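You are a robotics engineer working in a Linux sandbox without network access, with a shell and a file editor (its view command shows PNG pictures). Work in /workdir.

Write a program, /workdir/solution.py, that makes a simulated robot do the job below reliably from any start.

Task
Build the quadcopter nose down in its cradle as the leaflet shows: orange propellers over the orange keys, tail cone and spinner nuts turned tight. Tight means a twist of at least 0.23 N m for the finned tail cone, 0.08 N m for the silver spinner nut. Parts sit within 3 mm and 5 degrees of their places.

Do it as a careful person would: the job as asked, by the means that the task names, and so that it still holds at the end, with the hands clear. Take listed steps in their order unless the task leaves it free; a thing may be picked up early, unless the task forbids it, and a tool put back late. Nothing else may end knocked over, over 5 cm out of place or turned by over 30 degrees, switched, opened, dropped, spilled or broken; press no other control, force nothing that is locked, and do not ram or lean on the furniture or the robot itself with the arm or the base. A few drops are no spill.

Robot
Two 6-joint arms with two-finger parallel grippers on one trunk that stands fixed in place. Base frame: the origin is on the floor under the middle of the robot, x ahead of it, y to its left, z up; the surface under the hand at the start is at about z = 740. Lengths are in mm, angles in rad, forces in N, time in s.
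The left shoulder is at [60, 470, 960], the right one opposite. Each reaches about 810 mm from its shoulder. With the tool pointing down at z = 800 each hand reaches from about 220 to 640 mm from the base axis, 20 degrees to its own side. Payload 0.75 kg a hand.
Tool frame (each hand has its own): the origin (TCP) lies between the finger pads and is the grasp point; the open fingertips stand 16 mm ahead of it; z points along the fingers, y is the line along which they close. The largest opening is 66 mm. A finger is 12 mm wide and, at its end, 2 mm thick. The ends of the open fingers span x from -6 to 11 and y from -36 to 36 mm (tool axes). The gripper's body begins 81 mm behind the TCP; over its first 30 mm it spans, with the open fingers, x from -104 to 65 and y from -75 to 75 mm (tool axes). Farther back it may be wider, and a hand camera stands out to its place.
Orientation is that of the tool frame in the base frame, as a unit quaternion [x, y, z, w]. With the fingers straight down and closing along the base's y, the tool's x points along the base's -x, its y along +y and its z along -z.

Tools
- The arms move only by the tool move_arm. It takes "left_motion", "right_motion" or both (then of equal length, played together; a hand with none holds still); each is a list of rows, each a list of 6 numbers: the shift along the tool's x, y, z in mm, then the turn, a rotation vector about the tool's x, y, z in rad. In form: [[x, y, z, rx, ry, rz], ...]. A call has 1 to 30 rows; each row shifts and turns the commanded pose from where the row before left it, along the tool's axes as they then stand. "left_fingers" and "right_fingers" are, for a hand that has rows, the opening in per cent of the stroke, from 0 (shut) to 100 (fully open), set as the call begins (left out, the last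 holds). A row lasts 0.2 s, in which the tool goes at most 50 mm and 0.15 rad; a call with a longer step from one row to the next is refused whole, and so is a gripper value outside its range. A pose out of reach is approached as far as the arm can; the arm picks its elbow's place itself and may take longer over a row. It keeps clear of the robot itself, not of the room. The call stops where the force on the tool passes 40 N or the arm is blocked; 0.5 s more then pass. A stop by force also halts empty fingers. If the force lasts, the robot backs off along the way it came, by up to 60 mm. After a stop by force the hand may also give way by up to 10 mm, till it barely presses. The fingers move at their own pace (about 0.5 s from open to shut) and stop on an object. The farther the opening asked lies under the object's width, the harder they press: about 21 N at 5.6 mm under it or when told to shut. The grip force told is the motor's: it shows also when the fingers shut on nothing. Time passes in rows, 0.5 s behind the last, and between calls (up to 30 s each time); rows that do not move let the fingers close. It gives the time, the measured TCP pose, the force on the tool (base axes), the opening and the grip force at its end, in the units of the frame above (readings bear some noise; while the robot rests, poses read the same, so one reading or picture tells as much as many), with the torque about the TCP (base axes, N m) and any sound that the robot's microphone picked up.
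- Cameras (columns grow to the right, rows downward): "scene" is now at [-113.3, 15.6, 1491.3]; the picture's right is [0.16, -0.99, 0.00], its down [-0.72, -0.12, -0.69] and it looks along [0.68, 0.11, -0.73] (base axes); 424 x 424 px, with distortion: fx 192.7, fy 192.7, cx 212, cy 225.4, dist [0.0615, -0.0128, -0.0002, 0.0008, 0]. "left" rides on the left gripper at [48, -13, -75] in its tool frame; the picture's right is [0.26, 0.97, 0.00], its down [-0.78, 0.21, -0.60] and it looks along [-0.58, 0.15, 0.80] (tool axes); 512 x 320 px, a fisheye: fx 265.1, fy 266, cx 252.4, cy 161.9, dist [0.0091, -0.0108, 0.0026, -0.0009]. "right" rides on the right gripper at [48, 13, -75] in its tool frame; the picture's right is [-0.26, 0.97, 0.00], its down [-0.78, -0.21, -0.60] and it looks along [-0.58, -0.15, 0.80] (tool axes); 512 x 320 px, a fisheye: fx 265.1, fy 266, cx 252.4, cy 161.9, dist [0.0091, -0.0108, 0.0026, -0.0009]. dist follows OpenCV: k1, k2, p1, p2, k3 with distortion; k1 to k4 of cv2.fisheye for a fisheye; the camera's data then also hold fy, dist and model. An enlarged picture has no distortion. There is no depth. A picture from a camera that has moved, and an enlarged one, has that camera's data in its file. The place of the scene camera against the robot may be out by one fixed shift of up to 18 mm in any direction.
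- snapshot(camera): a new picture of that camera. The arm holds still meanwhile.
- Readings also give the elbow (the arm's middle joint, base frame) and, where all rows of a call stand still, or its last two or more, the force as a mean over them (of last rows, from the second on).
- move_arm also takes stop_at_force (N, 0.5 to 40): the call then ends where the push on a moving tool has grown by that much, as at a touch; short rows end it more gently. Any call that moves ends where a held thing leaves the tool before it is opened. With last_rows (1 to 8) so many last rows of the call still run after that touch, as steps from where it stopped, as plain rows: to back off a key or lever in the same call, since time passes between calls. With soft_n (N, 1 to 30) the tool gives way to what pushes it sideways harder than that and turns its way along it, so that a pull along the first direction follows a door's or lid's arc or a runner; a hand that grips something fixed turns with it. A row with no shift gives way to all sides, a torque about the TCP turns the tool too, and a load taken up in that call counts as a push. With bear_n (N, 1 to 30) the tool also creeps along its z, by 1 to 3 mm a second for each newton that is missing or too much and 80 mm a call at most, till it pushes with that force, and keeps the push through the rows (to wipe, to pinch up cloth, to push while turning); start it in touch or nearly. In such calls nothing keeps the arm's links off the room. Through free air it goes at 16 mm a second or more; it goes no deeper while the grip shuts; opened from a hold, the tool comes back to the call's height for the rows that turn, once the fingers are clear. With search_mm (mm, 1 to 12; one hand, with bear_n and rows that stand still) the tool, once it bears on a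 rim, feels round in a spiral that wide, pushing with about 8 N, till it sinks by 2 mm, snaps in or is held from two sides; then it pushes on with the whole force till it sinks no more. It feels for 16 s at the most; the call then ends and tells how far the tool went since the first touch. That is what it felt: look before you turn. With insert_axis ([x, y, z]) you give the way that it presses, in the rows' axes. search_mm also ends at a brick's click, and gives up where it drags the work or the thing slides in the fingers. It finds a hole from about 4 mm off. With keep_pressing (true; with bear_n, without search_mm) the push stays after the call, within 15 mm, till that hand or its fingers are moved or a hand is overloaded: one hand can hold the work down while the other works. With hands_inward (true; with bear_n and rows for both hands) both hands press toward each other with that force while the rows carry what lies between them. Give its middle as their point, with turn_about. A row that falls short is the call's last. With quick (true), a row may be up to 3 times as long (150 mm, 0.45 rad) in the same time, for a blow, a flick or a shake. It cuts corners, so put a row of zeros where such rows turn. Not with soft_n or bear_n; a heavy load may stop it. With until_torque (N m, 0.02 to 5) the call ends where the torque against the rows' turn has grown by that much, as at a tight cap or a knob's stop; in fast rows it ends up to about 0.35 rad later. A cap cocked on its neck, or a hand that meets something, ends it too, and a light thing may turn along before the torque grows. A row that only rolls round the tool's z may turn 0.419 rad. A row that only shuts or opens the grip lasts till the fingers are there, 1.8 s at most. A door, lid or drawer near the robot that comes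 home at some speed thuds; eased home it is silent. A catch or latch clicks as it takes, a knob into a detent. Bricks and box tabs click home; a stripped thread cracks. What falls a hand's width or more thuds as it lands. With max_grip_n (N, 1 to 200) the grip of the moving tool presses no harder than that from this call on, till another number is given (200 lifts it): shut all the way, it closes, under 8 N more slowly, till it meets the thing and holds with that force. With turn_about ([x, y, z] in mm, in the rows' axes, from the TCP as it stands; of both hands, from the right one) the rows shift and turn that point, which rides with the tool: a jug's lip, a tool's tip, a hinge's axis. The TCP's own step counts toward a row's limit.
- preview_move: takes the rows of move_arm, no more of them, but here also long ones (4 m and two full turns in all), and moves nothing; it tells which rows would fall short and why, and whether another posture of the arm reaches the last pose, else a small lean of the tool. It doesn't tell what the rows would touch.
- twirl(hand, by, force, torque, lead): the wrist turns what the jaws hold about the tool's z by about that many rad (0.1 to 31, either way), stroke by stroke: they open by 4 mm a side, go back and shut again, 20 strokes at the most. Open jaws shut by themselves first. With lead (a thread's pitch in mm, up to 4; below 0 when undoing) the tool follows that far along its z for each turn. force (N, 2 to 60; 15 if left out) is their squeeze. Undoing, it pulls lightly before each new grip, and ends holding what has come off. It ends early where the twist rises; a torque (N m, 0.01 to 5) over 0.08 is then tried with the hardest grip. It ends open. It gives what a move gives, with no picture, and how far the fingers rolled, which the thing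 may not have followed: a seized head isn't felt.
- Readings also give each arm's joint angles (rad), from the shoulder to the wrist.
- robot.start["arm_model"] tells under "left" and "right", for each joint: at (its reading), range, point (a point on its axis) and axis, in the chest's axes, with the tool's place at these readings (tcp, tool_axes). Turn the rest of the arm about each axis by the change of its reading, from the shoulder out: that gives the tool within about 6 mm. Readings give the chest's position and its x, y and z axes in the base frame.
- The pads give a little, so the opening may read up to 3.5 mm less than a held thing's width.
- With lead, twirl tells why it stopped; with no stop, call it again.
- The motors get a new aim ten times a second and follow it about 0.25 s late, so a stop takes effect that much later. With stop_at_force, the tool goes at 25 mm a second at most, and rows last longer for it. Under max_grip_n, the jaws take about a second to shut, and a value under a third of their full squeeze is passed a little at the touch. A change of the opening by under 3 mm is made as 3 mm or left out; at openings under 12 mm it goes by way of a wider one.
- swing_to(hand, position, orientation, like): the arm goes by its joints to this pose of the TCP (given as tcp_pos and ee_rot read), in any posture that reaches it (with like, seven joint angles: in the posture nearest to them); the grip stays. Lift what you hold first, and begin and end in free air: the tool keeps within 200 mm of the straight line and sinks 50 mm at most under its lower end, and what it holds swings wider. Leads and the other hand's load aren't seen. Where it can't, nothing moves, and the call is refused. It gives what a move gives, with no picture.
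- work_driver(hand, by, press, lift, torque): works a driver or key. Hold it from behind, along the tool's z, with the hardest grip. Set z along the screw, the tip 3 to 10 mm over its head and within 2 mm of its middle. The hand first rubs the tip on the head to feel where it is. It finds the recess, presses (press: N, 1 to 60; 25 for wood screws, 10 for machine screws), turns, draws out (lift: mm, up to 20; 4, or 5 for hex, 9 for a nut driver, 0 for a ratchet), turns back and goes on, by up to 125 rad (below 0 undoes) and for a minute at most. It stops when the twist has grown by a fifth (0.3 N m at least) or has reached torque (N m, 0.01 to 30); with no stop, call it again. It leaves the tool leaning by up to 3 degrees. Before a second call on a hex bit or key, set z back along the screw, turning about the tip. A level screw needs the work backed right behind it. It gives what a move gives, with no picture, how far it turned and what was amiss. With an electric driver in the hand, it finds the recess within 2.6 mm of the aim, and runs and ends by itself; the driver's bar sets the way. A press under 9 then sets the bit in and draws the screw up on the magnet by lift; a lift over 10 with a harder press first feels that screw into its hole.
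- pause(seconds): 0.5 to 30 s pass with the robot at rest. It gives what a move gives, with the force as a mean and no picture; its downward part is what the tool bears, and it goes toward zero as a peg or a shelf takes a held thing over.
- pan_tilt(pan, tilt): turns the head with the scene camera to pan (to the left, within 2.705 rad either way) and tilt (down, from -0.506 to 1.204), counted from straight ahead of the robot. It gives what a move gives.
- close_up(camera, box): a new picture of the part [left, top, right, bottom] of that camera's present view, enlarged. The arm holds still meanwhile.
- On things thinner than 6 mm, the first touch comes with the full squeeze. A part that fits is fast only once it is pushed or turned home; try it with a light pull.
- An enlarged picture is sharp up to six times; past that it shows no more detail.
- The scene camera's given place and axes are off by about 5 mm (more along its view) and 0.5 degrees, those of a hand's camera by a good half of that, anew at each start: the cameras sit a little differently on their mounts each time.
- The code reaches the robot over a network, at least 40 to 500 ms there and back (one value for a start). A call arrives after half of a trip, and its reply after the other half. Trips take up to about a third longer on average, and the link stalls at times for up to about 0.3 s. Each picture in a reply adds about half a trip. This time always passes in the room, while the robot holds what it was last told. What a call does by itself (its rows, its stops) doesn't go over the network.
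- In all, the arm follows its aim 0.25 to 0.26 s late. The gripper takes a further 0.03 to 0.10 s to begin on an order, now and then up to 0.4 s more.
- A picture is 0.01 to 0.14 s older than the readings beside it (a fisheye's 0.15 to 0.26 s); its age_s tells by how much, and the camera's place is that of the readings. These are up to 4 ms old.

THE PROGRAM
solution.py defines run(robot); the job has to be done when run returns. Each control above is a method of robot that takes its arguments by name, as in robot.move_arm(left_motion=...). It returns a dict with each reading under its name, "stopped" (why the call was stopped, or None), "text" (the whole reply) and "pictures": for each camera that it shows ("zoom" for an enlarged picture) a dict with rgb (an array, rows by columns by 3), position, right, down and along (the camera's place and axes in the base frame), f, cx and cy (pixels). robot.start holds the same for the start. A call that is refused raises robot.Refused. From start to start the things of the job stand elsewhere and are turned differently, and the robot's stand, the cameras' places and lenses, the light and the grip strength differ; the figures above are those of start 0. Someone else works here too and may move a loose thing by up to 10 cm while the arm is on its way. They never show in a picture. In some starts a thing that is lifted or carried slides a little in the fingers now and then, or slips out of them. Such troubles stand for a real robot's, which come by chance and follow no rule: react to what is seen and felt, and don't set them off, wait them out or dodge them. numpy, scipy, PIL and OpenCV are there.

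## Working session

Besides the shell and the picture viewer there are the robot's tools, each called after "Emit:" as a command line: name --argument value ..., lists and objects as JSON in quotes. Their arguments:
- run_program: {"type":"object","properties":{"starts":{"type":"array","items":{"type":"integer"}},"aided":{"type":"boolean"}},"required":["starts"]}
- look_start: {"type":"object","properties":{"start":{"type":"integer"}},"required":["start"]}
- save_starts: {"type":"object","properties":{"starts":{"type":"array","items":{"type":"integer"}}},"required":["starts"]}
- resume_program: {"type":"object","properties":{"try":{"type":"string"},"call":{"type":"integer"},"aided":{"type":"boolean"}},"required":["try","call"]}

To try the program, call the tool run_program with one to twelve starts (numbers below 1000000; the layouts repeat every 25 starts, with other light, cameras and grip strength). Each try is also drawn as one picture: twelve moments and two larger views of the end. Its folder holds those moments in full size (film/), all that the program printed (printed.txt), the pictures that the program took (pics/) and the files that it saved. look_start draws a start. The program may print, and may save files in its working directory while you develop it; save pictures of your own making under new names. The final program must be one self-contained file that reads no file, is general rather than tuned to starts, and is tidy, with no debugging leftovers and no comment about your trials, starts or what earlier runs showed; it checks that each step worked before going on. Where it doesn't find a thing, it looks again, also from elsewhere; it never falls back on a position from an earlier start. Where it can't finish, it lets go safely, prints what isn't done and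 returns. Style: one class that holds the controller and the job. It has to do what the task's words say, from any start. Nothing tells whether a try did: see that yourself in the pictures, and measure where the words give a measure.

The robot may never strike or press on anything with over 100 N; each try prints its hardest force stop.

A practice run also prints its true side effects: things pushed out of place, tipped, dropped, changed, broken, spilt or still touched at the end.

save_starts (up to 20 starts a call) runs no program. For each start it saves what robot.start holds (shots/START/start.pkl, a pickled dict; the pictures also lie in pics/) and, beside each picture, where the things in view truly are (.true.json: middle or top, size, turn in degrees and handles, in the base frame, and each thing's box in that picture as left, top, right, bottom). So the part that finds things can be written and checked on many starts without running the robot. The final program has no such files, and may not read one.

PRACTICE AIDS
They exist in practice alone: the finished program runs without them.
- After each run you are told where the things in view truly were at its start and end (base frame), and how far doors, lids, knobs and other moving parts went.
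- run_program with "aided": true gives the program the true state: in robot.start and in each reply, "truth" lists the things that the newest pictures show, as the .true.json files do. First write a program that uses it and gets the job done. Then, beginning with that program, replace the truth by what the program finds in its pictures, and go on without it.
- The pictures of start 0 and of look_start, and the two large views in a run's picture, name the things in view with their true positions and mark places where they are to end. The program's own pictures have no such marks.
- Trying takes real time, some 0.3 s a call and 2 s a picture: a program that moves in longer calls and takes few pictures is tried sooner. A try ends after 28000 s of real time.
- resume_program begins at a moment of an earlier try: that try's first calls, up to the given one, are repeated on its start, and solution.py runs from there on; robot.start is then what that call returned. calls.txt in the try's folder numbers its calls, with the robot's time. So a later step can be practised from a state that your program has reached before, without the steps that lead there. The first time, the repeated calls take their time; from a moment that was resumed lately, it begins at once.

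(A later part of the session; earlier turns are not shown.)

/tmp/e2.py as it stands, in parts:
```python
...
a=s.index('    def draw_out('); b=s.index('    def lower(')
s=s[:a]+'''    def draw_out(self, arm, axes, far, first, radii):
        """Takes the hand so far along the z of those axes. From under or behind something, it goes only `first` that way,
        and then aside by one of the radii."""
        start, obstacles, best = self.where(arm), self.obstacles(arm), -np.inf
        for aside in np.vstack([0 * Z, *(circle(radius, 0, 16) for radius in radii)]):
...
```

```bash
cd /workdir; grep -v " fit \|TEXT" runs/059_start215/log.txt | head -120 | cut -c1-200
```

```text
[8s cpu28 c16]   scan 1 leaf 0.86 crad 0.89 rack 0.78 tray 0.77 bin 0.87 spoo 0.81 fuse 0.84 pack 0.76 cont 0.73 cone 0.78 wing 0.83 wing 0.83 wing 0.79 ~wing 0.57 wing 0.57 oran 0.96 oran 0.96 whit 0
[40s cpu28 c18]    oriented cradle True
[43s cpu29 c20]    oriented cradle True
[49s cpu29 c22]    oriented cradle True
[57s cpu29 c25]    oriented cradle True
[65s cpu29 c28]    oriented cradle True
[72s cpu29 c31]    oriented cradle True
[76s cpu30 c33]    oriented cradle True
[81s cpu30 c35]    oriented cradle True
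[86s cpu30 c37]    oriented cradle True
[91s cpu30 c39]    oriented cradle True
[107s cpu31 c49]    oriented pack None
[119s cpu33 c55]   scan 20 nut 0.57
[128s cpu34 c60]    oriented fuselage True
[128s cpu35 c61]   scan 24 nut 0.59
[140s cpu37 c72] SEAT 0 fuselage [489.83  51.22 924.41]
[140s cpu38 c72] move_aside wing [472.1  331.31 757.93]
[146s cpu39 c74] pick_for wing [8.81  inf] [4.63 4.65] [16.01   inf]
[170s cpu40 c98] SETBACK RuntimeError('the fingers do not come round the wing') grip:2053 < pick:2131 < pick_for:2189 < move_aside:2232 < clear_site:2749 < install:2758 < install:81 < advance:2839
[170s cpu40 c98] CHECKPOINT t1 550 MB
[178s cpu40 c102]    oriented fuselage True
[178s cpu40 c103]    oriented pack True
[178s cpu41 c117] SEAT 0 fuselage [489.72  51.55 924.48]
[178s cpu42 c117] move_aside wing [471.83 331.45 757.88]
[192s cpu43 c121] pick_for wing [9.15  inf] [4.64 4.72] [16.29   inf]
[216s cpu44 c145] SETBACK RuntimeError('the fingers do not come round the wing') grip:2053 < pick:2131 < pick_for:2189 < move_aside:2232 < clear_site:2749 < install:2758 < install:81 < advance:2839
[216s cpu44 c145] CHECKPOINT t2 550 MB
[220s cpu44 c148]    oriented fuselage True
[220s cpu44 c149]    oriented pack True
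[220s cpu45 c163] SEAT 0 fuselage [489.77  51.68 924.49]
[220s cpu45 c163] move_aside wing [472.1  331.48 757.8 ]
[246s cpu48 c171] pick_for wing [8.93  inf] [4.62 4.67] [14.65   inf]
[269s cpu48 c195] SETBACK RuntimeError('the fingers do not come round the wing') grip:2053 < pick:2131 < pick_for:2189 < move_aside:2232 < clear_site:2749 < install:2758 < install:81 < advance:2839
[269s cpu48 c195] CHECKPOINT t3 551 MB
[269s cpu48 c195]    draw_out 4.882843479390219 [ -0. -20.  30.]
[277s cpu48 c200]    oriented fuselage True
[277s cpu48 c201]    oriented pack True
[277s cpu49 c215] SEAT 0 fuselage [489.66  51.81 924.45]
[284s cpu50 c217]    oriented fuselage True
[289s cpu51 c219]    oriented fuselage True
[289s cpu52 c219] pick_for fuselage [inf 0.2] [0.21 0.39] [ inf 3.74]
[294s cpu52 c221]    oriented fuselage None
[296s cpu52 c223]    oriented fuselage None
[300s cpu52 c227] grip fuselage width 56 54.8 [-0.18 -0.2   0.15  0.23  0.04 -0.02]
[302s cpu52 c229]    oriented fuselage None
[302s cpu52 c229] fetch right inf False
[302s cpu53 c229]   swap 1.6290634335304592 relay inf
[306s cpu53 c231]    oriented fuselage None
[310s cpu53 c233]    oriented fuselage True
[315s cpu53 c235]    oriented fuselage True
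[317s cpu53 c237]    oriented fuselage True
[319s cpu53 c239] grip fuselage width 56 55.6 [-0.19 -0.25 -0.49  0.02 -0.11 -0.02]
[320s cpu54 c240]    draw_out 5.280777937228232 [-7.39 -3.06 45.  ]
[324s cpu54 c244]    oriented fuselage None
[324s cpu54 c245]    oriented fuselage True
[324s cpu54 c245] fetch left 0.20698056438937984 False
[331s cpu54 c247]    oriented fuselage True
[331s cpu54 c248]    oriented fuselage True
[331s cpu55 c250]    oriented fuselage True
[331s cpu55 c252]    oriented fuselage True
[334s cpu55 c254]    oriented fuselage True
[334s cpu55 c255] lined fuselage [  1.94   0.33 103.68] rot [ 0.51 -0.58  1.24] [4.8, -3.7, -1.2] 55.4
[338s cpu55 c257]    oriented fuselage True
[338s cpu55 c258]    oriented fuselage True
[340s cpu55 c261]    land fuselage [ 0.88 -0.33 31.74] rot [0.04 0.05 0.04] [0.9, -1.3, 0.1] 55.4
[342s cpu55 c263]    land fuselage [ 0.23 -0.81 32.53] rot [-0.16  0.03 -0.07] [0.1, -0.3, 1.1] 55.4
[345s cpu55 c265]    land fuselage [ 0.34  0.15 34.43] rot [ 0.16 -0.02  0.19] [4.2, -3.2, -0.7] 55.4
[350s cpu55 c271]    lower left 0.7 lag 6.7
[350s cpu56 c272]    oriented fuselage True
[350s cpu56 c273]    oriented fuselage True
[350s cpu56 c275] sunk fuselage [-0.17 -0.3  23.23] rot [-0.1  -0.41  0.3 ] [2.8, -0.6, -0.1] 55.4
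[359s cpu56 c282]    lower left 0.2 lag 5.5
[359s cpu56 c283]    oriented fuselage True
[359s cpu56 c284]    oriented fuselage True
[359s cpu56 c286] sunk fuselage [ 0.02 -0.56 -0.1 ] rot [-0.32 -0.63  0.39] [-0.9, 2.6, 4.7] 55.4
[365s cpu57 c291] gauge True fuselage [-1.31 -0.91  0.65] rot [-0.31  0.    0.06]
[365s cpu57 c291] CHECKPOINT s1 551 MB
[365s cpu57 c291] SEAT 10 wing [594.89  51.16 925.44]
[379s cpu60 c297] pick_for wing [8.84  inf] [0.68 2.27] [15.22   inf]
[398s cpu61 c312] SETBACK RuntimeError('the fingers do not come round the wing') grip:2053 < pick:2131 < pick_for:2189 < fetch:2210 < fit:2383 < install:2759 < install:81 < advance:2839
[398s cpu61 c312] CHECKPOINT t4 551 MB
[408s cpu61 c317]    oriented pack True
[408s cpu62 c331] SEAT 10 wing [594.88  51.06 925.49]
[420s cpu65 c335] pick_for wing [8.81  inf] [0.68 2.27] [15.48   inf]
[437s cpu66 c349] SETBACK RuntimeError('the fingers do not come round the wing') grip:2053 < pick:2131 < pick_for:2189 < fetch:2210 < fit:2383 < install:2759 < install:81 < advance:2839
[437s cpu66 c349] CHECKPOINT t5 551 MB
[442s cpu66 c352]    oriented pack True
[442s cpu67 c366] SEAT 10 wing [595.    50.98 925.45]
[460s cpu70 c374] pick_for wing [9.24  inf] [0.68 2.27] [15.85   inf]
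[477s cpu71 c389] SETBACK RuntimeError('the fingers do not come round the wing') grip:2053 < pick:2131 < pick_for:2189 < fetch:2210 < fit:2383 < install:2759 < install:81 < advance:2839
[477s cpu71 c389] CHECKPOINT t6 551 MB
[477s cpu71 c389]    draw_out 5.722146751500908 [-5.66 -5.66 30.  ]
[484s cpu71 c394]    oriented pack True
[484s cpu72 c408] SEAT 10 wing [595.11  50.93 925.41]
[497s cpu75 c412] pick_for wing [5.7 inf] [0.68 2.27] [13.37   inf]
[520s cpu76 c428] grip wing width 39.5 47.0 [ 0.55  1.54 -1.02  0.34  0.25 -0.01]
[522s cpu76 c429] SETBACK RuntimeError('the fingers missed the wing') grip:2059 < pick:2131 < pick_for:2189 < fetch:2210 < fit:2383 < install:2759 < install:81 < advance:2839
[522s cpu76 c429] CHECKPOINT t7 551 MB
[522s cpu76 c429]    draw_out 1.4986424668713254 [-18.48   7.65  30.  ]
[531s cpu76 c434]    oriented pack True
[537s cpu82 c453]   scan 207 wing 0.64
[547s cpu87 c460]   scan 211 ~wing 0.19
[547s cpu91 c462]   scan 212 ~wing 0.20
[560s cpu95 c466]   scan 214 ~wing 0.27
[560s cpu98 c468]   scan 215 ~wing 0.40
[572s cpu103 c473]   scan 216 ~wing 0.27
[584s cpu108 c477]   scan 217 ~wing 0.14
[592s cpu112 c480]   scan 218 ~wing 0.28
[599s cpu117 c485]   scan 219 ~wing 0.31
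[607s cpu120 c488]   scan 220 ~wing 0.27
[614s cpu124 c491]   scan 221 ~wing 0.39
[624s cpu129 c497]   scan 222 ~wing 0.36
[636s cpu134 c503]   scan 223 ~wing 0.29
[645s cpu139 c508]   scan 224 ~wing 0.11
[654s cpu143 c513]   scan 225 ~wing 0.31
[662s cpu148 c516]   scan 226 ~wing 0.20
[669s cpu151 c521]   scan 227 ~wing 0.30
[676s cpu156 c526]   scan 228 ~wing 0.30
[684s cpu160 c529]   scan 229 ~wing 0.26
[690s cpu164 c532]   scan 230 ~wing 0.31
```

```bash
cd /workdir; sed -n '/c72\] SEAT 0/,/CHECKPOINT t1/p' runs/059_start215/log.txt | cut -c1-300; sed -n '/c408\] SEAT 10/,/CHECKPOINT t7/p' runs/059_start215/log.txt | cut -c1-300;  sed -n '72,100p' runs/059_start215/calls.txt | cut -c1-200; cat src/_head.py; grep -n "^GIVE\|^STRETCHED\|^CARES\|^LIFT\|^SPARE\|^LOOSE\|^LEANS" src/*.py
```

```text
[140s cpu37 c72] SEAT 0 fuselage [489.83  51.22 924.41]
[140s cpu38 c72] move_aside wing [472.1  331.31 757.93]
[146s cpu39 c74]   fit 32 left wing q0.66 n400 d1.3/-0.5 r0.3
[146s cpu39 c74] pick_for wing [8.81  inf] [4.63 4.65] [16.01   inf]
[151s cpu40 c76]   fit 33 left wing q0.72 n400 d0.9/0.0 r0.3
[152s cpu40 c78]   fit 34 left wing q0.71 n400 d0.8/0.0 r0.2
[170s cpu40 c98] SETBACK RuntimeError('the fingers do not come round the wing') grip:2053 < pick:2131 < pick_for:2189 < move_aside:2232 < clear_site:2749 < install:2758 < install:81 < advance:2839
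[170s cpu40 c98] CHECKPOINT t1 550 MB
[484s cpu72 c408] SEAT 10 wing [595.11  50.93 925.41]
[492s cpu74 c410]   fit 186 left wing q0.66 n400 d1.8/0.0 r0.1
[497s cpu74 c412]   fit 187 left wing q0.74 n400 d0.9/-0.9 r0.2
[497s cpu75 c412] pick_for wing [5.7 inf] [0.68 2.27] [13.37   inf]
[503s cpu75 c414]   fit 188 left wing q0.75 n400 d0.5/-1.4 r0.3
[505s cpu76 c416]   fit 189 left wing q0.77 n400 d0.2/-0.1 r0.2
[520s cpu76 c428] grip wing width 39.5 47.0 [ 0.55  1.54 -1.02  0.34  0.25 -0.01]
[522s cpu76 c429] SETBACK RuntimeError('the fingers missed the wing') grip:2059 < pick:2131 < pick_for:2189 < fetch:2210 < fit:2383 < install:2759 < install:81 < advance:2839
[522s cpu76 c429] CHECKPOINT t7 551 MB
72 140.2 s close_up
73 146.1 s move_arm
74 146.2 s close_up
75 150.7 s move_arm
76 150.8 s close_up
77 152.5 s move_arm
78 152.6 s close_up
79 154.1 s move_arm
80 154.9 s swing_to
81 155.8 s move_arm
82 156.6 s swing_to
83 157.4 s move_arm
84 158.3 s swing_to
85 159.1 s move_arm
86 159.9 s swing_to
87 160.7 s move_arm
88 161.6 s swing_to
89 162.5 s move_arm
90 163.3 s swing_to
91 164.1 s move_arm
92 165.0 s swing_to
93 165.8 s move_arm
94 166.7 s swing_to
95 167.5 s move_arm
96 168.3 s swing_to
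97 169.1 s move_arm
98 170.0 s swing_to
99 171.2 s move_arm
100 174.6 s move_arm
"""Builds a quadcopter, nose down, in its cradle.

The parts are found and followed by fitting models of their shapes to the edges in the cameras' pictures. Each one is
picked up, passed to the other hand if need be, and fitted under the eyes of both hands; then its seat is checked, and
the cone and the nuts are turned tight. A step that does not work out is a setback: the hands withdraw, all parts are
looked at anew, and the step is planned again.

Lengths are in mm and angles in rad, unless said otherwise; a pose is a 4 x 4 matrix.
"""
import contextlib
import functools
import itertools
from types import SimpleNamespace

import cv2
import numpy as np
from scipy.sparse.csgraph import dijkstra
from scipy.spatial import ConvexHull
from scipy.spatial.distance import cdist
from scipy.spatial.transform import Rotation
src/c_zkinds.py:4:SPARE = 12.0      # by how much the fingers open wider than the part
src/c_zkinds.py:5:LOOSE = 1.5      # the cost of a grasp that will do to carry a part, but not to fit it
src/e_estimate.py:6:LIFT = 50.0
src/e_estimate.py:7:CARES = (1, 1, 0.6, 0.3)      # the shares of the usual clearance with which a way is sought
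src/e_estimate.py:8:LEANS = (0, 0.15, -0.15, 0.3, -0.3, 0.5, -0.5, 0.7, -0.7)      # for setting a part down, where nothing else will do
src/e_estimate.py:9:STRETCHED = 0.39      # the elbow's angle below which the arm follows its aim badly
src/e_estimate.py:10:GIVE = 0.08      # by how much a joint may pass the limits that plans keep to
```

View /workdir/runs/059_start215/film.png

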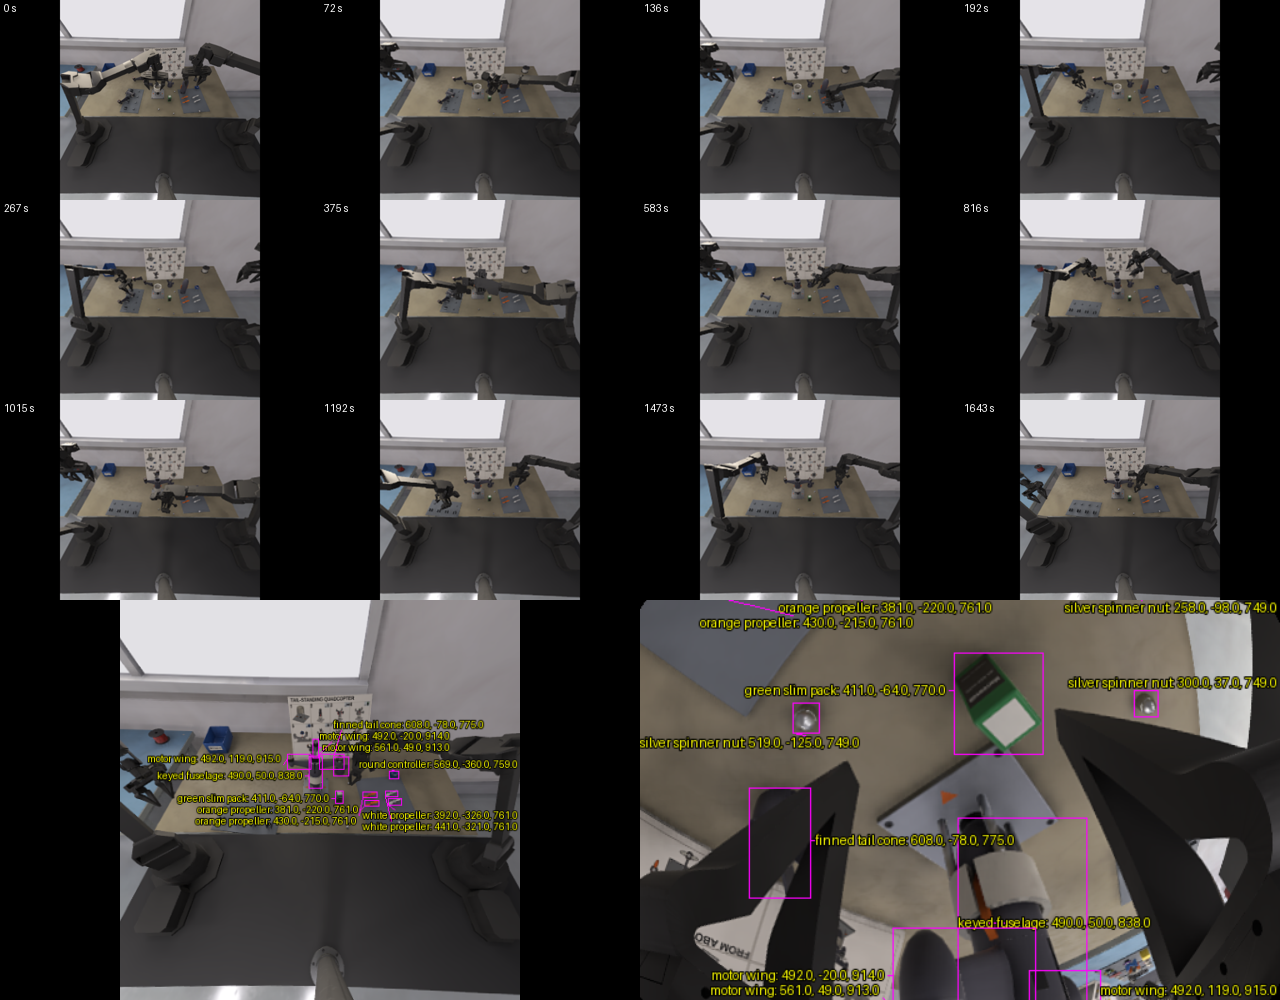

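```bash
cd /workdir; cat runs/059_start215/printed.txt | tail -30 | cut -c1-250; python3 - <<'E'
import cv2,numpy as np
ims=[cv2.imread(f'runs/059_start215/fits/{n}.jpg') for n in (1,32,33,34,186,187,188,189)]
ims=[cv2.resize(i,(480,int(480*i.shape[0]/i.shape[1]))) for i in ims]
ims=[cv2.copyMakeBorder(i,0,max(0,480-i.shape[0]),0,0,0)[:480] for i in ims]
cv2.imwrite('v/a.png',np.vstack([np.hstack(ims[:4]),np.hstack(ims[4:])]))
E
ls shots/ | head -40
```

```text
Setback: the fingers do not come round the wing.
Setback: the fingers do not come round the wing.
Setback: the fingers do not come round the wing.
Setback: the fingers do not come round the wing.
Setback: the fingers do not come round the wing.
Setback: the fingers do not come round the wing.
Setback: the fingers missed the wing.
Setback: no wing is found.
Setback: no wing is found.
Setback: no wing is found.
Setback: no wing is found.
Setback: no wing is found.
Setback: no wing is found.
)
    ~~~~~~~~~~~~^^^^^^^^^^^^^^
  File "/workdir/dev/built.py", line 2829, in attempt
    self.troubled(error)  # DEV
    ~~~~~~~~~~~~~^^^^^^^
  File "/workdir/dev/harness.py", line 79, in troubled
    if s.ntr>getattr(s,'most',25) or s.setbacks>=getattr(s,'in_row',9): raise Stop('stop')
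                                                                        ^^^^^^^^^^^^^^^^^^
harness.Stop: stop

0
1
10
1001
1002
1003
1004
1005
1006
1007
1008
1009
1010
1011
1012
1013
1014
1015
1016
1017
1018
1019
1020
1021
1022
1023
1024
1025
1026
1027
1028
1029
1030
1031
1032
1033
1034
1035
1036
1037
```

View /workdir/v/a.png

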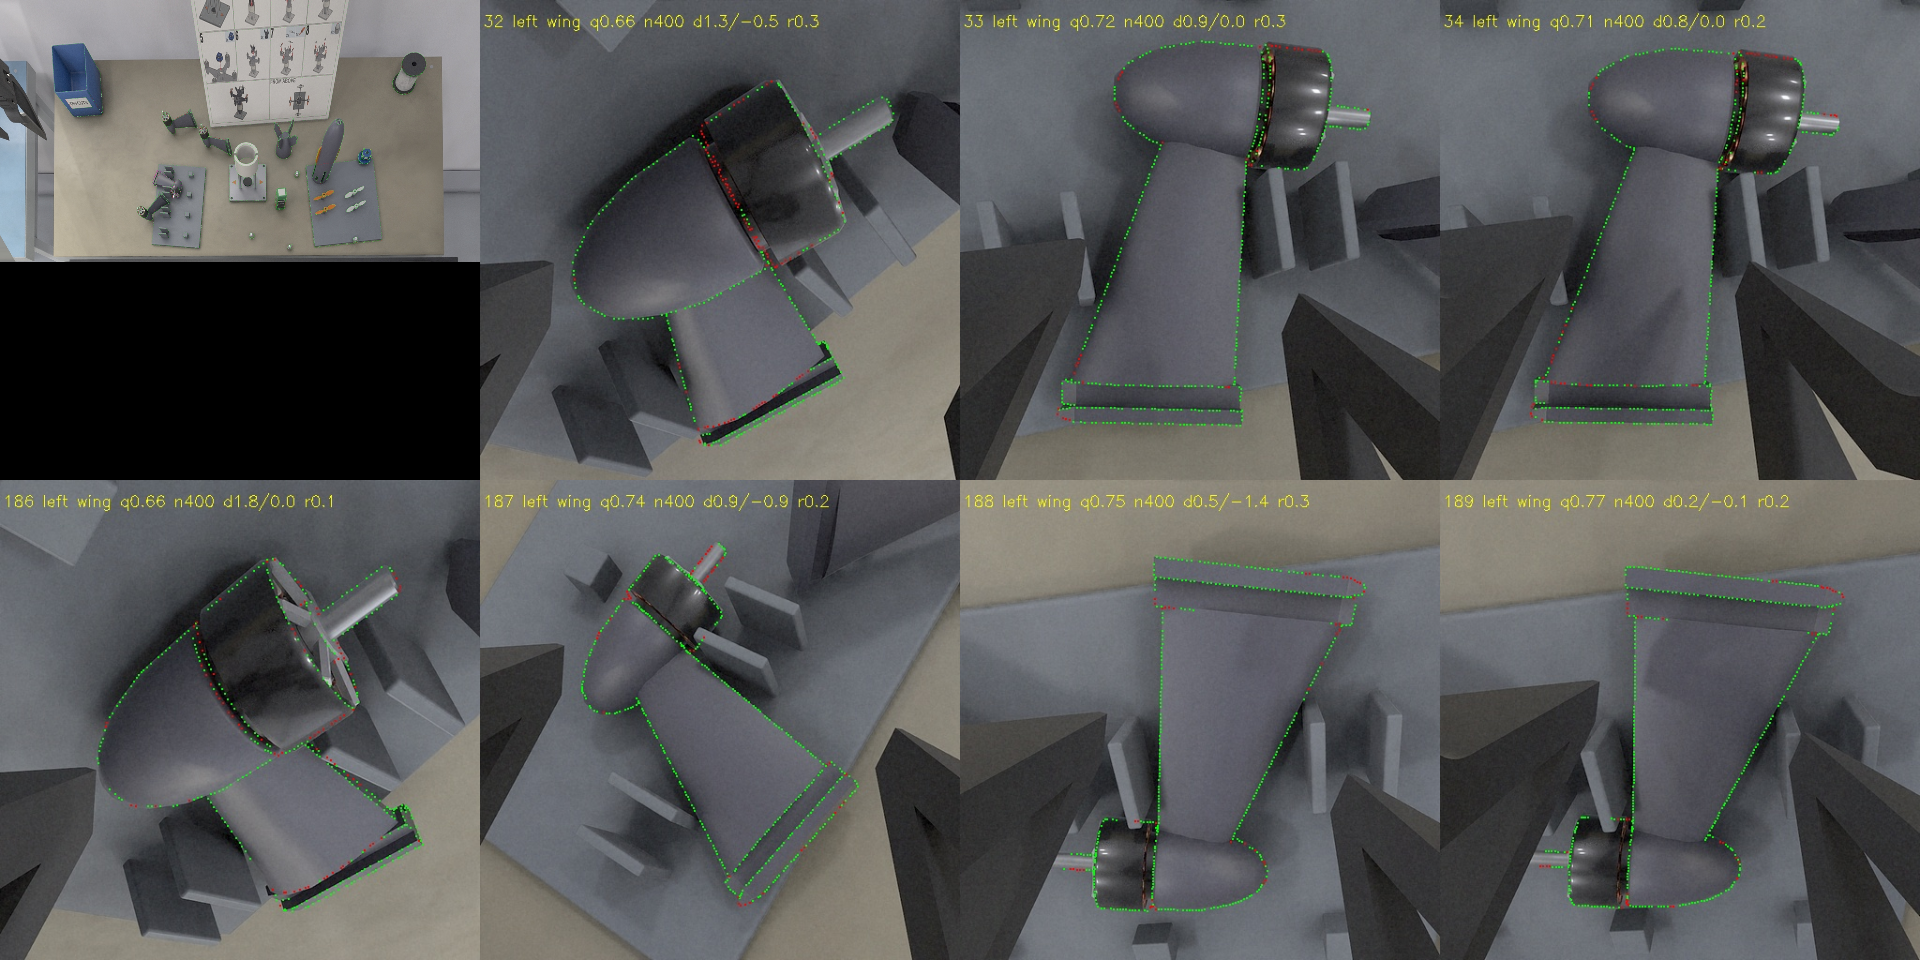

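```bash
cd /workdir; cat src/c_zkinds.py; grep -n "def rack_model" -A22 src/c_parts.py; grep -n "def wing_model" -A22 src/c_parts.py; grep -n "def propeller_model" -A22 src/c_parts.py; ls -d runs/*_start15 runs/*_start115 runs/*_start40 2>/dev/null
```

```text
# ---------------------------------------------------------------- how the parts are held and where they go

PAD_X, FINGERTIP = 3.1, 16.0      # the middle of the fingertips in the tool's axes
SPARE = 12.0      # by how much the fingers open wider than the part
LOOSE = 1.5      # the cost of a grasp that will do to carry a part, but not to fit it


def pinches(point, headings, width, depth, cost=0.0, tilts=48, frame=np.eye(3)):
    """Grasps that close level, along each heading, on a point `depth` behind the fingertips, from all round."""
    turns = frame @ rz(np.asarray(headings, float) - np.pi / 2)[:, None] @ ry(np.arange(tilts) * 2 * np.pi / tilts)
    return [(T, width, cost, depth) for T in (pose(turns, point) @ shift(-PAD_X, 0, depth - FINGERTIP)).reshape(-1, 4, 4)]


def pokes(point):
    """Poses in which the lowest edge of the shut fingertips touches the point from above."""
    tilts = np.radians([-60, -45, -30, -15, 15, 30, 45, 60])
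    edges = pose(p=np.outer(4.9 * np.sign(tilts), X) + (PAD_X, 0, FINGERTIP))
    return (pose(rz(EVERY_WAY)[:, None] @ ry(np.pi - tilts), point) @ inv(edges)).reshape(-1, 4, 4)


def nut_grasps(headings, tilts, rolls):
    turns = rz(headings) @ ry(np.radians(180 + tilts)) @ rz(np.radians(rolls))
    return pose(turns, 7.5 * Z + turns[..., 2] * (2.5, 2.5, 0)) @ shift(-PAD_X, 0, 3 - FINGERTIP)


def nut_track(end, length, tilt, rock, roll):
    """The grasps, by heading, of a stroke in which the tool rocks and rolls."""
    def track(headings):
        share = 2 * (headings - end) / length - 1
        return nut_grasps(headings, tilt + rock * share, -roll * share)

    return track


def about_z(grasp):
    """The track of a grasp that goes round the z axis: its poses by heading."""
    return lambda headings: pose(rz(headings)) @ grasp


def kind(model, turns=1, grasps=(), spins=1, **more):
    """`turns` is the part's symmetry, and `spins` how many ways round it fits; the grasps are those of one sector."""
    turns, spins = (pose(rz(np.arange(count) * 2 * np.pi / count)) for count in (turns, spins))
    return SimpleNamespace(**{"model": model, "turns": turns, "spins": spins, "grasps": grasps,
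                              "swivel": np.pi, "pitch": 0, "play": 0, "flip": None, **more})


def play(point, mm, degrees):
    """The covariance of a pose that is loose about a point."""
    A = adjoint(pose(p=point))
    return A @ spread(mm, degrees) @ A.T


ACROSS = (np.pi / 2, -np.pi / 2)

# In the part's own axes:
#   weight: its centre                          rests: the directions that may point down on the table
#   lead: the point that enters first           stable: what it costs to put it down on the first of these
#   top: where to push it home                  stroke: how far above its seat it begins to enter
#   pitch: that of its thread                   drop: how far above its seat it may be let go
#   play: how loosely it sits                   hover: the height above the seat's mouth from which it comes
#   keys: its orange points                     flip: a turn that only its colours betray
KINDS = {
    "cradle": kind(
        (cradle_model,), 2, rests=[-Z], flip=pose(rz(np.pi / 2)), keys=mirrored(circle(2.5, 7.6, 12) + 46.5 * X, 0)),
    "fuselage": kind(
        (fuselage_model,), 2,
        [g for z in (-16, -32, -70, -108) for g in pinches((0, 0, z), EVERY_WAY[:12], 56, 12, tilts=24)],
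        weight=(0, 0, -80), rests=[Z, Y, (0.7, 0.7, 0), (-0.7, 0.7, 0)], stable=(0,), lead=(0, 0, -101), stroke=28,
        drop=2, hover=85, spins=2, top=(15, 15, 0), play=play((0, 0, -85), (0.2, 0.2, 0.4), 0.7), flip=pose(rz(np.pi / 2)),
        keys=mirrored([(x, y, z) for x, y in ((31, 3), (33, 1)) for z in range(-95, -60, 6)], 0, 1)),
    "wing": kind(
        (wing_model,), 1,
        [g for x in (-66, -58, -48, -38, -28) for g in pinches((x, 0, -18), ACROSS, 9, 3)]
        + pinches((0, 0, 7), EVERY_WAY, 28.8, 6, 1.4, 24) + pinches((0, 0, -8), EVERY_WAY, 27.6, 6, LOOSE, 24)
        + [g for x, z, width in ((-34, -17.3, 32), (-55, -21, 39.5))
           for g in pinches((x, 0, z), ACROSS, width, 3, LOOSE, frame=ry(-0.167) @ rx(np.pi / 2))],
        weight=(-20, 0, -5), rests=[(-0.092, 0.996, 0), (-0.092, -0.996, 0), (0.15, 0, -0.989)], stable=(0, 0),
        lead=(-84.5, 0, -50.2), stroke=50.2, drop=32, hover=15, top=(-81, 0, 0),
        play=play((-84, 0, -25), 0.4, (0.6, 0.6, 2))),
    "pack": kind(
        (pack_model,), 4,
        [g for z in (12, 31, 49, 56)
         for g in pinches((0, 0, z), [0], 30.4, 5) + pinches((0, 0, z), [np.pi / 4], 39.7, 4, LOOSE)],
        weight=(0, 0, 30), rests=[-Z, X, Z], stable=(0, 0, 0), lead=(0, 0, 0), stroke=70, drop=35, hover=20, spins=4,
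        top=(0, 0, 61.3), flip=pose(rx(np.pi), 61.3 * Z)),
    "controller": kind(
        (controller_model,), 4,
        pinches((0, 0, 20), [0], 27.6, 4) + pinches((0, 0, 9.5), EVERY_WAY[:6], 46, 3, LOOSE),
        weight=(0, 0, 10), rests=[-Z, Z], stable=(0,), lead=(0, 0, 0), stroke=8.3, drop=0, hover=20, spins=4,
        top=(0, 0, 25.6)),
    "cone": kind(
        (cone_model,), 4,
        pinches((0, 0, 14), EVERY_WAY[:6], 55.5, 7) + pinches((0, 0, 22), EVERY_WAY[:6], 53, 6, 0.8)
        + pinches((35, 0, 59), ACROSS, 3, 3, LOOSE),
        weight=(0, 0, 25), rests=[-Z, (1, 1, -0.12)], stable=(0,), lead=(0, 0, 0), stroke=17.5, drop=3, hover=20, spins=24,
        top=(0, 0, 55), pitch=12),
    **{colour + " propeller": kind(
        (propeller_model, hand), 2,
        pinches((0, 0, 3.4), [np.pi / 2], 13.7, 3) + pinches((0, 0, 6), [np.pi / 2], 13.7, 3, 1.2, 96),
        weight=(0, 0, 3), rests=[-Z, Z], stable=(0,), lead=(0, 0, 0), stroke=14.3, drop=5, hover=20, spins=24,
        top=(10, 0, 5)) for colour, hand in (("orange", 1), ("white", -1))},
    "nut": kind(
        (nut_model,), 24,
        pinches((0, 0, 6), [0], 16, 3) + pinches((0, 0, 8), [0], 16, 3, 0.5),
        weight=(0, 0, 7), rests=[-Z, X], stable=(0, 4), lead=(0, 0, 0), stroke=7.1, drop=4.8, hover=20, spins=24,
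        top=(0, 0, 5), pitch=0.8),
    "tray": kind((tray_model,), 2, rests=[-Z]),
    "rack": kind((rack_model,), rests=[-Z]),
    "leaflet": kind((leaflet_model,), rests=[-Z], swivel=0.4),
    "bin": kind((bin_model,), rests=[-Z], swivel=0.4),
    "spool": kind((spool_model,), 24, rests=[-Z]),
    "post": kind((post_model,))}

# Ways to hold a nut for turning, in degrees: the tool's tilt and, where the room is scant, by how much it rocks and rolls
# either way in the course of a stroke.
NUT_HOLDS = [(tilt, rock, roll) for rock, roll in itertools.product((0, 3, -3, 6, -6, 9, -9), (0, 4))
             for tilt in (0, 10, 20, 30, 36, *range(42, 73, 3)) if tilt > 40 or rock == roll == 0 for tilt in {tilt, -tilt}]
NUT_OPENING = 28.0
NUT_TWIST, CONE_TWIST = 0.08, 0.23      # N m, when tight
TWIST_NOISE = 0.03      # N m, of a twist that is felt at the wrist
NUT_SLACK = 0.15      # by so much the shutting fingers may turn the nut back, onto its flats

# What there is to find, in the order of the search: how many, and which tint they have over what share of them.
STOCK = {"leaflet": (1, "pale", 0.5), "cradle": (1, "grey", 0.3), "rack": (1, "grey", 0.7), "tray": (1, "grey", 0.6),
         "bin": (1, "blue", 0.5), "spool": (1, "dark", 0.4),
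         "fuselage": (1, "dark", 0.6), "pack": (1, "green", 0.15), "controller": (1, "blue", 0.4), "cone": (1, "dark", 0.7),
         "wing": (4, "dark", 0.45), "orange propeller": (2, "orange", 0.45), "white propeller": (2, "white", 0.35),
         "nut": (4, "shiny", 0.08)}
PARTS = [name for name in STOCK if KINDS[name].grasps]
STEPS = {"fuselage": 2, "wing": 3, "pack": 4, "controller": 5, "cone": 6, "orange propeller": 7, "white propeller": 7,
         "nut": 8}      # as on the leaflet


def table_spots(pitch, reach):
    """A grid of the places (x, y) that lie within that reach of a shoulder."""
    spots = np.mgrid[205:60 + reach:pitch, 20 - reach:reach - 20:pitch].reshape(2, -1).T
    return spots[cdist(spots, [shoulder(hand)[:2] for hand in HANDS]).min(1) < reach]


def resting(name, down):
    """The pose of a part that rests on z = 0 with that direction down, and its middle over the origin."""
    shape, R = shape_of(*KINDS[name].model), aim(0, -np.asarray(down), (1, 0.001, 0.001))[:3, :3].T
    return pose(R, np.r_[-R[:2] @ shape.middle, -(shape.corners @ R[2]).min()])


@functools.cache
def grasps_of(name):
    """All grasps of a part that leave it room between the fingers, as arrays (turns, grasps of a sector)."""
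    part = KINDS[name]
    poses, widths, costs, depths = map(np.array, zip(*part.grasps))
    body, fits = gather([(shape_of(*part.model), np.eye(4))]), np.ones(len(poses), bool)
    for width in np.unique(widths):
        i = widths == width
        fits[i] = ((room(fingers_shape(round(width + 3)), poses[i], body, 1) > 0.4)
                   & (np.minimum(*(room(shape_of(palm_model, side), poses[i], body, 5) for side in (1, -1))) > 4))
        for back in (0, 12, 24, 40):
            fits[i] &= room(fingers_shape(round(min(width + SPARE, STROKE))), poses[i] @ shift(0, 0, -back), body, 3) > 2
    return SimpleNamespace(poses=part.turns[:, None] @ poses[fits], widths=widths[fits], costs=costs[fits], depths=depths[fits])
114:def rack_model(pitch=72.33, fin_in=24.06, fin_out=51.65, slot=7.5, fin=10.2, fin_top=28.5, block_at=-37.31, block=6.81,
115-               block_top=18.26):
116-    top = TRAY[2]
117-    bay = [box((slot, fin), (fin_in, fin_out), (top, fin_top)), box((-fin, -slot), (fin_in, fin_out), (top, fin_top)),
118-           box(block, (block_at - block, block_at + block), (top, block_top))]
119-    return [solid(box(145, 85, (0, top)))] + [solid(part + X * pitch * k) for part in bay
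120-                                                      for k in (-1.5, -0.5, 0.5, 1.5)], []
121-
122-
123-def bin_model(length=78.2, width=53.0, top=70.0, label=34.8, label_foot=24.1, label_top=51.0):
124-    return ([solid(box(length, width, (0, top)))],
125-            [patch((-length, label, label_foot), -2 * label * Y, (label_top - label_foot) * Z)])
126-
127-
128-def spool_model(flange=40.0, core=31.5, top=50.0, thick=2.5):
129-    return [solid(lathe([(r, a), (r, b)])) for r, a, b in
130-            ((flange, 0, thick), (core, thick, top - thick), (flange, top - thick, top))], []
131-
132-
133-def leaflet_model(half=211.8, lean=0.54, frame=203.2, row0=8.0, row1=83.0, row2=160.8, row3=235.6):
134-    """From the middle of its lower edge; it leans back along x."""
135-    def line(*ends):
136-        return outline([(lean * z, y, z) for y, z in ends], -X, closed=False)
41:def wing_model(back=-86.6, head_out=-82.56, neck_out=-76.37, head=6.46, neck=3.04, foot=-50.41, bevel=4.7, inset=2.22,
42-               neck_foot=-49.67, neck_inset=1.35, root_top=-1.78, root_thick=5.8, root_foot=-47.55, tip_top=-1.92,
43-               tip_thick=3.9, tip_foot=-23.83, edge=0.25, fat1=0.8, fat2=1.0, fat3=0.73, fat4=0.29, pod0=13.83,
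44-               pod1=13.33, pod2=10.63, pod3=6.72, pod_top=-1.7, pod_tip=-37.77, can=14.42, can_foot=-0.24,
45-               can_top=15.47, boss=5.56, boss_top=17.33, shaft=2.51, shaft_top=32.02):
46-    """From the motor's axis at the height of the root's top; x points away from the fuselage."""
47-    tee = np.vstack([box((back, head_out), head, (foot + bevel, 0)),
48-                     box((back + inset / 2, head_out - inset / 2), head - inset, (foot, foot))])
49-    stem = np.vstack([box((head_out, neck_out), neck, (foot + bevel, 0)),
50-                      box((head_out, neck_out), neck - neck_inset, (neck_foot, neck_foot))])
51-    blade = [(x, thick * fat, top + chord * (bottom - top))
52-             for x, thick, top, bottom in ((neck_out, root_thick, root_top, root_foot), (-8, tip_thick, tip_top, tip_foot))
53-             for chord, fat in ((0, edge), (0.35, fat1), (0.68, fat2), (0.88, fat3), (0.975, fat4), (1, 0.1))]
54-    pod = [(pod0, pod_top), (pod1, pod_tip + 21), (pod2, pod_tip + 10), (pod3, pod_tip + 3), (2, pod_tip)]
55-    return [solid(tee), solid(stem), solid(mirrored(blade, 1), crease=60), solid(lathe(pod), crease=45),
56-            solid(lathe([(can, can_foot), (can, can_top)])),
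57-            solid(lathe([(boss, can_top), (boss, boss_top)], 16)),
58-            solid(lathe([(shaft, boss_top), (shaft, shaft_top - 0.6), (shaft - 0.6, shaft_top)], 16), crease=50)], []
59-
60-
61-def pack_model(side=15.18, top=61.32, bevel=2.3, label=11.16, print_side=12.63, print_foot=8.13, print_top=48.12):
62-    body = np.vstack([box(side, side - bevel, (bevel, top - bevel)), box(side - bevel, side, (bevel, top - bevel)),
63-                      box(side - bevel, side - bevel, (0, top))])
87:def propeller_model(hand, hub=6.85, top=6.16, bore=2.87, level=3.02, tip=38.1, half0=2.39, half1=4.34,
88-                    half2=6.59, half3=6.44, half4=5.33, half5=3.83, half6=1.44, rise0=1.4, rise1=1.88, rise2=2.36,
89-                    rise3=1.95, rise4=1.22, rise5=0.68, rise6=0.12, root_thick=0.91, tip_thick=0.38, sweep0=0.01,
90-                    sweep1=0.25, sweep2=0.12, sweep3=-0.07, sweep4=-0.44, sweep5=-0.83, sweep6=-1.16):
91-    edge = np.c_[(6, 11, 17, 23.5, 30, 35, tip), (half0, half1, half2, half3, half4, half5, half6),
92-                 (rise0, rise1, rise2, rise3, rise4, rise5, rise6), (sweep0, sweep1, sweep2, sweep3, sweep4, sweep5, sweep6)]
93-    sections = [[(r, hand * (sweep + half * np.cos(a)), level + rise * (np.cos(a) + sweep / half) + thick * np.sin(a))
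94-                 for a in EVERY_WAY[::3]]
95-                for (r, half, rise, sweep), thick in zip(edge, np.linspace(root_thick, tip_thick, len(edge)))]
96-    blade = [solid(a + b, crease=150) for a, b in zip(sections, sections[1:])]
97-    return [solid(lathe([(hub, 0), (hub, top)], 24))] + round_about(blade, 2), [outline(circle(bore, top, 16), Z)]
98-
99-
100-def nut_model(grip=8.03, grip_top=9.16, r1=7.58, r2=7.3, r3=5.39, r4=2.34, top=18.0):
101-    return [solid(lathe([(grip, 0), (grip, grip_top)])),
102-            solid(lathe([(r1, grip_top), (r2, 11.5), (r3, 14.7), (r4, 17), (0.6, top)]), crease=50)], []
103-
104-
105-def tray_model():
106-    return [solid(box(*TRAY[:2], (0, TRAY[2])))], []
107-
108-
109-def post_model():
runs/038_start15
runs/050_start15
```

```bash
cd /workdir; cat src/b_shapes.py | sed -n 60,186p; grep -n "def fingers_model" -A25 src/c_parts.py
```

```text
                                     faces=hull.simplices, low=s.points.min(0), high=s.points.max(0),
                                     radius=np.linalg.norm(s.points - middle, axis=1).max()))
        for f, c in itertools.product(range(len(hull.simplices) * s.drawn), range(3)):
            g = hull.neighbors[f, c]
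            n1, n2 = hull.equations[f, :3], hull.equations[g, :3]
            if f < g and n1 @ n2 < 1 - 1e-6:
                i, j = hull.simplices[f, c - 1], hull.simplices[f, c - 2]
                edges.append((count + i, count + j, k, n1 @ n2 < np.cos(np.radians(s.crease)), *n1, *n2))
        count += len(s.points)
    for line in lines:
        n = len(line.points)
        for i in range(n if line.closed else n - 1):
            edges.append((count + i, count + (i + 1) % n, -1, True, *line.normal, *line.normal))
        count += n
    corners = np.vstack([s.points for s in (*solids, *lines)])
    edges = np.array(edges, float).reshape(-1, 10)
    ends = edges[:, :2].astype(int)
    length = np.linalg.norm(corners[ends[:, 1]] - corners[ends[:, 0]], axis=1)
    n = np.maximum(1, np.round(length / pitch)).astype(int)
    e = np.repeat(np.arange(len(n)), n)
    share = (np.arange(len(e)) - (np.cumsum(n) - n)[e] + 0.5) / n[e]
    a, b = corners[ends[e, 0]], corners[ends[e, 1]]
    points = a + (b - a) * share[:, None]
    keep = np.ones(len(e), bool)
    for k, hull in enumerate(hulls):
        near = np.flatnonzero((np.linalg.norm(points - hull.middle, axis=1) < hull.radius + 0.1)
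                              & (edges[e, 2] != k) & (edges[e, 2] >= 0))
        keep[near[(points[near] @ hull.normals.T + hull.offsets).max(1) < 0.02]] = False
    e = e[keep]
    middle = (corners.min(0) + corners.max(0)) / 2
    return SimpleNamespace(hulls=hulls, corners=corners, middle=middle,
                           radius=np.linalg.norm(corners - middle, axis=1).max(),
                           points=points[keep], tangents=unit(b - a)[keep], lengths=(length / n)[e],
                           sharp=edges[e, 3] > 0, n1=edges[e, 4:7], n2=edges[e, 7:])


def hidden(points, eye, shape, margin):
    """Which of the points the shape, grown by `margin`, hides from the eye (all in the shape's axes)."""
    out = np.zeros(len(points), bool)
    rays = eye - points
    length2 = (rays ** 2).sum(1)

    def passing(middle, radius):
        t = np.clip(((middle - points) * rays).sum(1) / length2, 0, 1)
        return ((points + rays * t[:, None] - middle) ** 2).sum(1) < (radius + abs(margin)) ** 2

    if not passing(shape.middle, shape.radius).any():
        return out
    for hull in shape.hulls:
        i = np.flatnonzero(passing(hull.middle, hull.radius) & ~out)
        if len(i):
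            a = points[i] @ hull.normals.T + hull.offsets - margin
            slope = rays[i] @ hull.normals.T
            t = -a / np.where(np.abs(slope) < 1e-9, 1e-9, slope)
            enter = np.where(slope <= -1e-9, t, 0).max(1).clip(0)
            out[i] = enter < np.where(slope > -1e-9, t, 1).min(1).clip(max=1)
    return out


def landmarks(shape):
    """About 150 points spread over the shape's edges."""
    if not hasattr(shape, "landmarks"):
        points = shape.points[np.unique(np.floor(shape.points * 9 / shape.radius) @ (1, 1e2, 1e4), return_index=True)[1]]
        shape.landmarks = points[np.random.default_rng(0).permutation(len(points))[:150]]
    return shape.landmarks


CELL = 12.0


def skin(shape):
    """Points all over the shape's solids, in clusters (clusters, members, 3) that begin with their middlemost."""
    if not hasattr(shape, "skin"):
        pitch, points = 2.5 if shape.radius < 190 else 6.0, [hull.points for hull in shape.hulls]
        for corners in itertools.chain(*(hull.points[hull.faces] for hull in shape.hulls)):
            a, b, c = np.roll(corners, -np.linalg.norm(np.roll(corners, 1, 0) - np.roll(corners, 2, 0), axis=1).argmin(), 0)
            s, t = (np.linspace(0, 1, 2 + int(np.linalg.norm(v) / pitch * 1.5)) for v in (b - a, c - b))
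            points.append((a + s[:, None, None] * (b - a + t[:, None] * (c - b))).reshape(-1, 3))
        points = np.vstack(points)
        points = points[np.unique(np.floor(points / pitch) @ (1, 1e3, 1e6), return_index=True)[1]]
        points = points[distances(shape, points, 0.1) > -0.5]
        cells = np.unique(np.floor(points / CELL) @ (1, 1e3, 1e6), return_inverse=True)[1]
        clusters = np.split(points[np.argsort(cells)], np.cumsum(np.bincount(cells))[:-1])
        shape.skin = np.array([np.vstack([c[np.linalg.norm(c - c.mean(0), axis=1).argmin()],
                                          c[np.linspace(0, len(c) - 1, 29).round().astype(int)]]) for c in clusters],
                              np.float32)
    return shape.skin


def distances(shape, points, reach):
    """A lower bound of how far the points lie outside the shape (below 0: inside), up to `reach`."""
    out = np.full(len(points), float(reach))
    x, y, z = np.ascontiguousarray(points.T)
    for hull in shape.hulls:
        low, high = hull.low - reach, hull.high + reach
        i = np.flatnonzero((x > low[0]) & (x < high[0]) & (y > low[1]) & (y < high[1]) & (z > low[2]) & (z < high[2]))
        for part in np.array_split(i, 1 + len(i) // 4000) if len(i) else ():
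            p = points[part]
            to_box = np.linalg.norm(np.maximum(hull.low - p, p - hull.high).clip(0), axis=1)
            d = (hull.normals @ p.T + hull.offsets[:, None]).max(0)
            out[part] = np.minimum(out[part], np.where(d > 0, np.maximum(d, to_box), d))
    return out


def gather(bodies):
    """The skins of all the (shape, pose)."""
    return np.concatenate([apply(T.astype(np.float32), skin(shape).reshape(-1, 3)).reshape(skin(shape).shape)
                           for shape, T in bodies]).astype(np.float32)


def room(shape, poses, obstacles, enough):
    """How far the shape stays from the obstacles' skins at each of the poses, up to `enough`."""
    out = np.full(len(poses), float(enough))
    back, middles = inv(poses).astype(np.float32), apply(poses, shape.middle)
    reach = shape.radius + enough + CELL
    around = np.flatnonzero(((obstacles[:, 0] > middles.min(0, initial=1e4) - reach)
                             & (obstacles[:, 0] < middles.max(0, initial=-1e4) + reach)).all(1))
    for first in range(0, len(poses) if len(around) else 0, 128):
        i, c = np.nonzero(cdist(middles[first:first + 128], obstacles[around, 0]) < reach)
        i, c = i + first, around[c]
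        d = distances(shape, np.einsum("nij,nj->ni", back[i, :3, :3], obstacles[c, 0]) + back[i, :3, 3], enough + CELL)
        np.minimum.at(out, i, d)
        near = (d < out[i] + 0.75 * CELL) & (out[i] > 0)
        i, c = i[near], c[near]
        points = obstacles[c] @ back[i, :3, :3].swapaxes(1, 2) + back[i, None, :3, 3]
        np.minimum.at(out, i, distances(shape, points.reshape(-1, 3), enough).reshape(points.shape[:2]).min(1))
    return out
```

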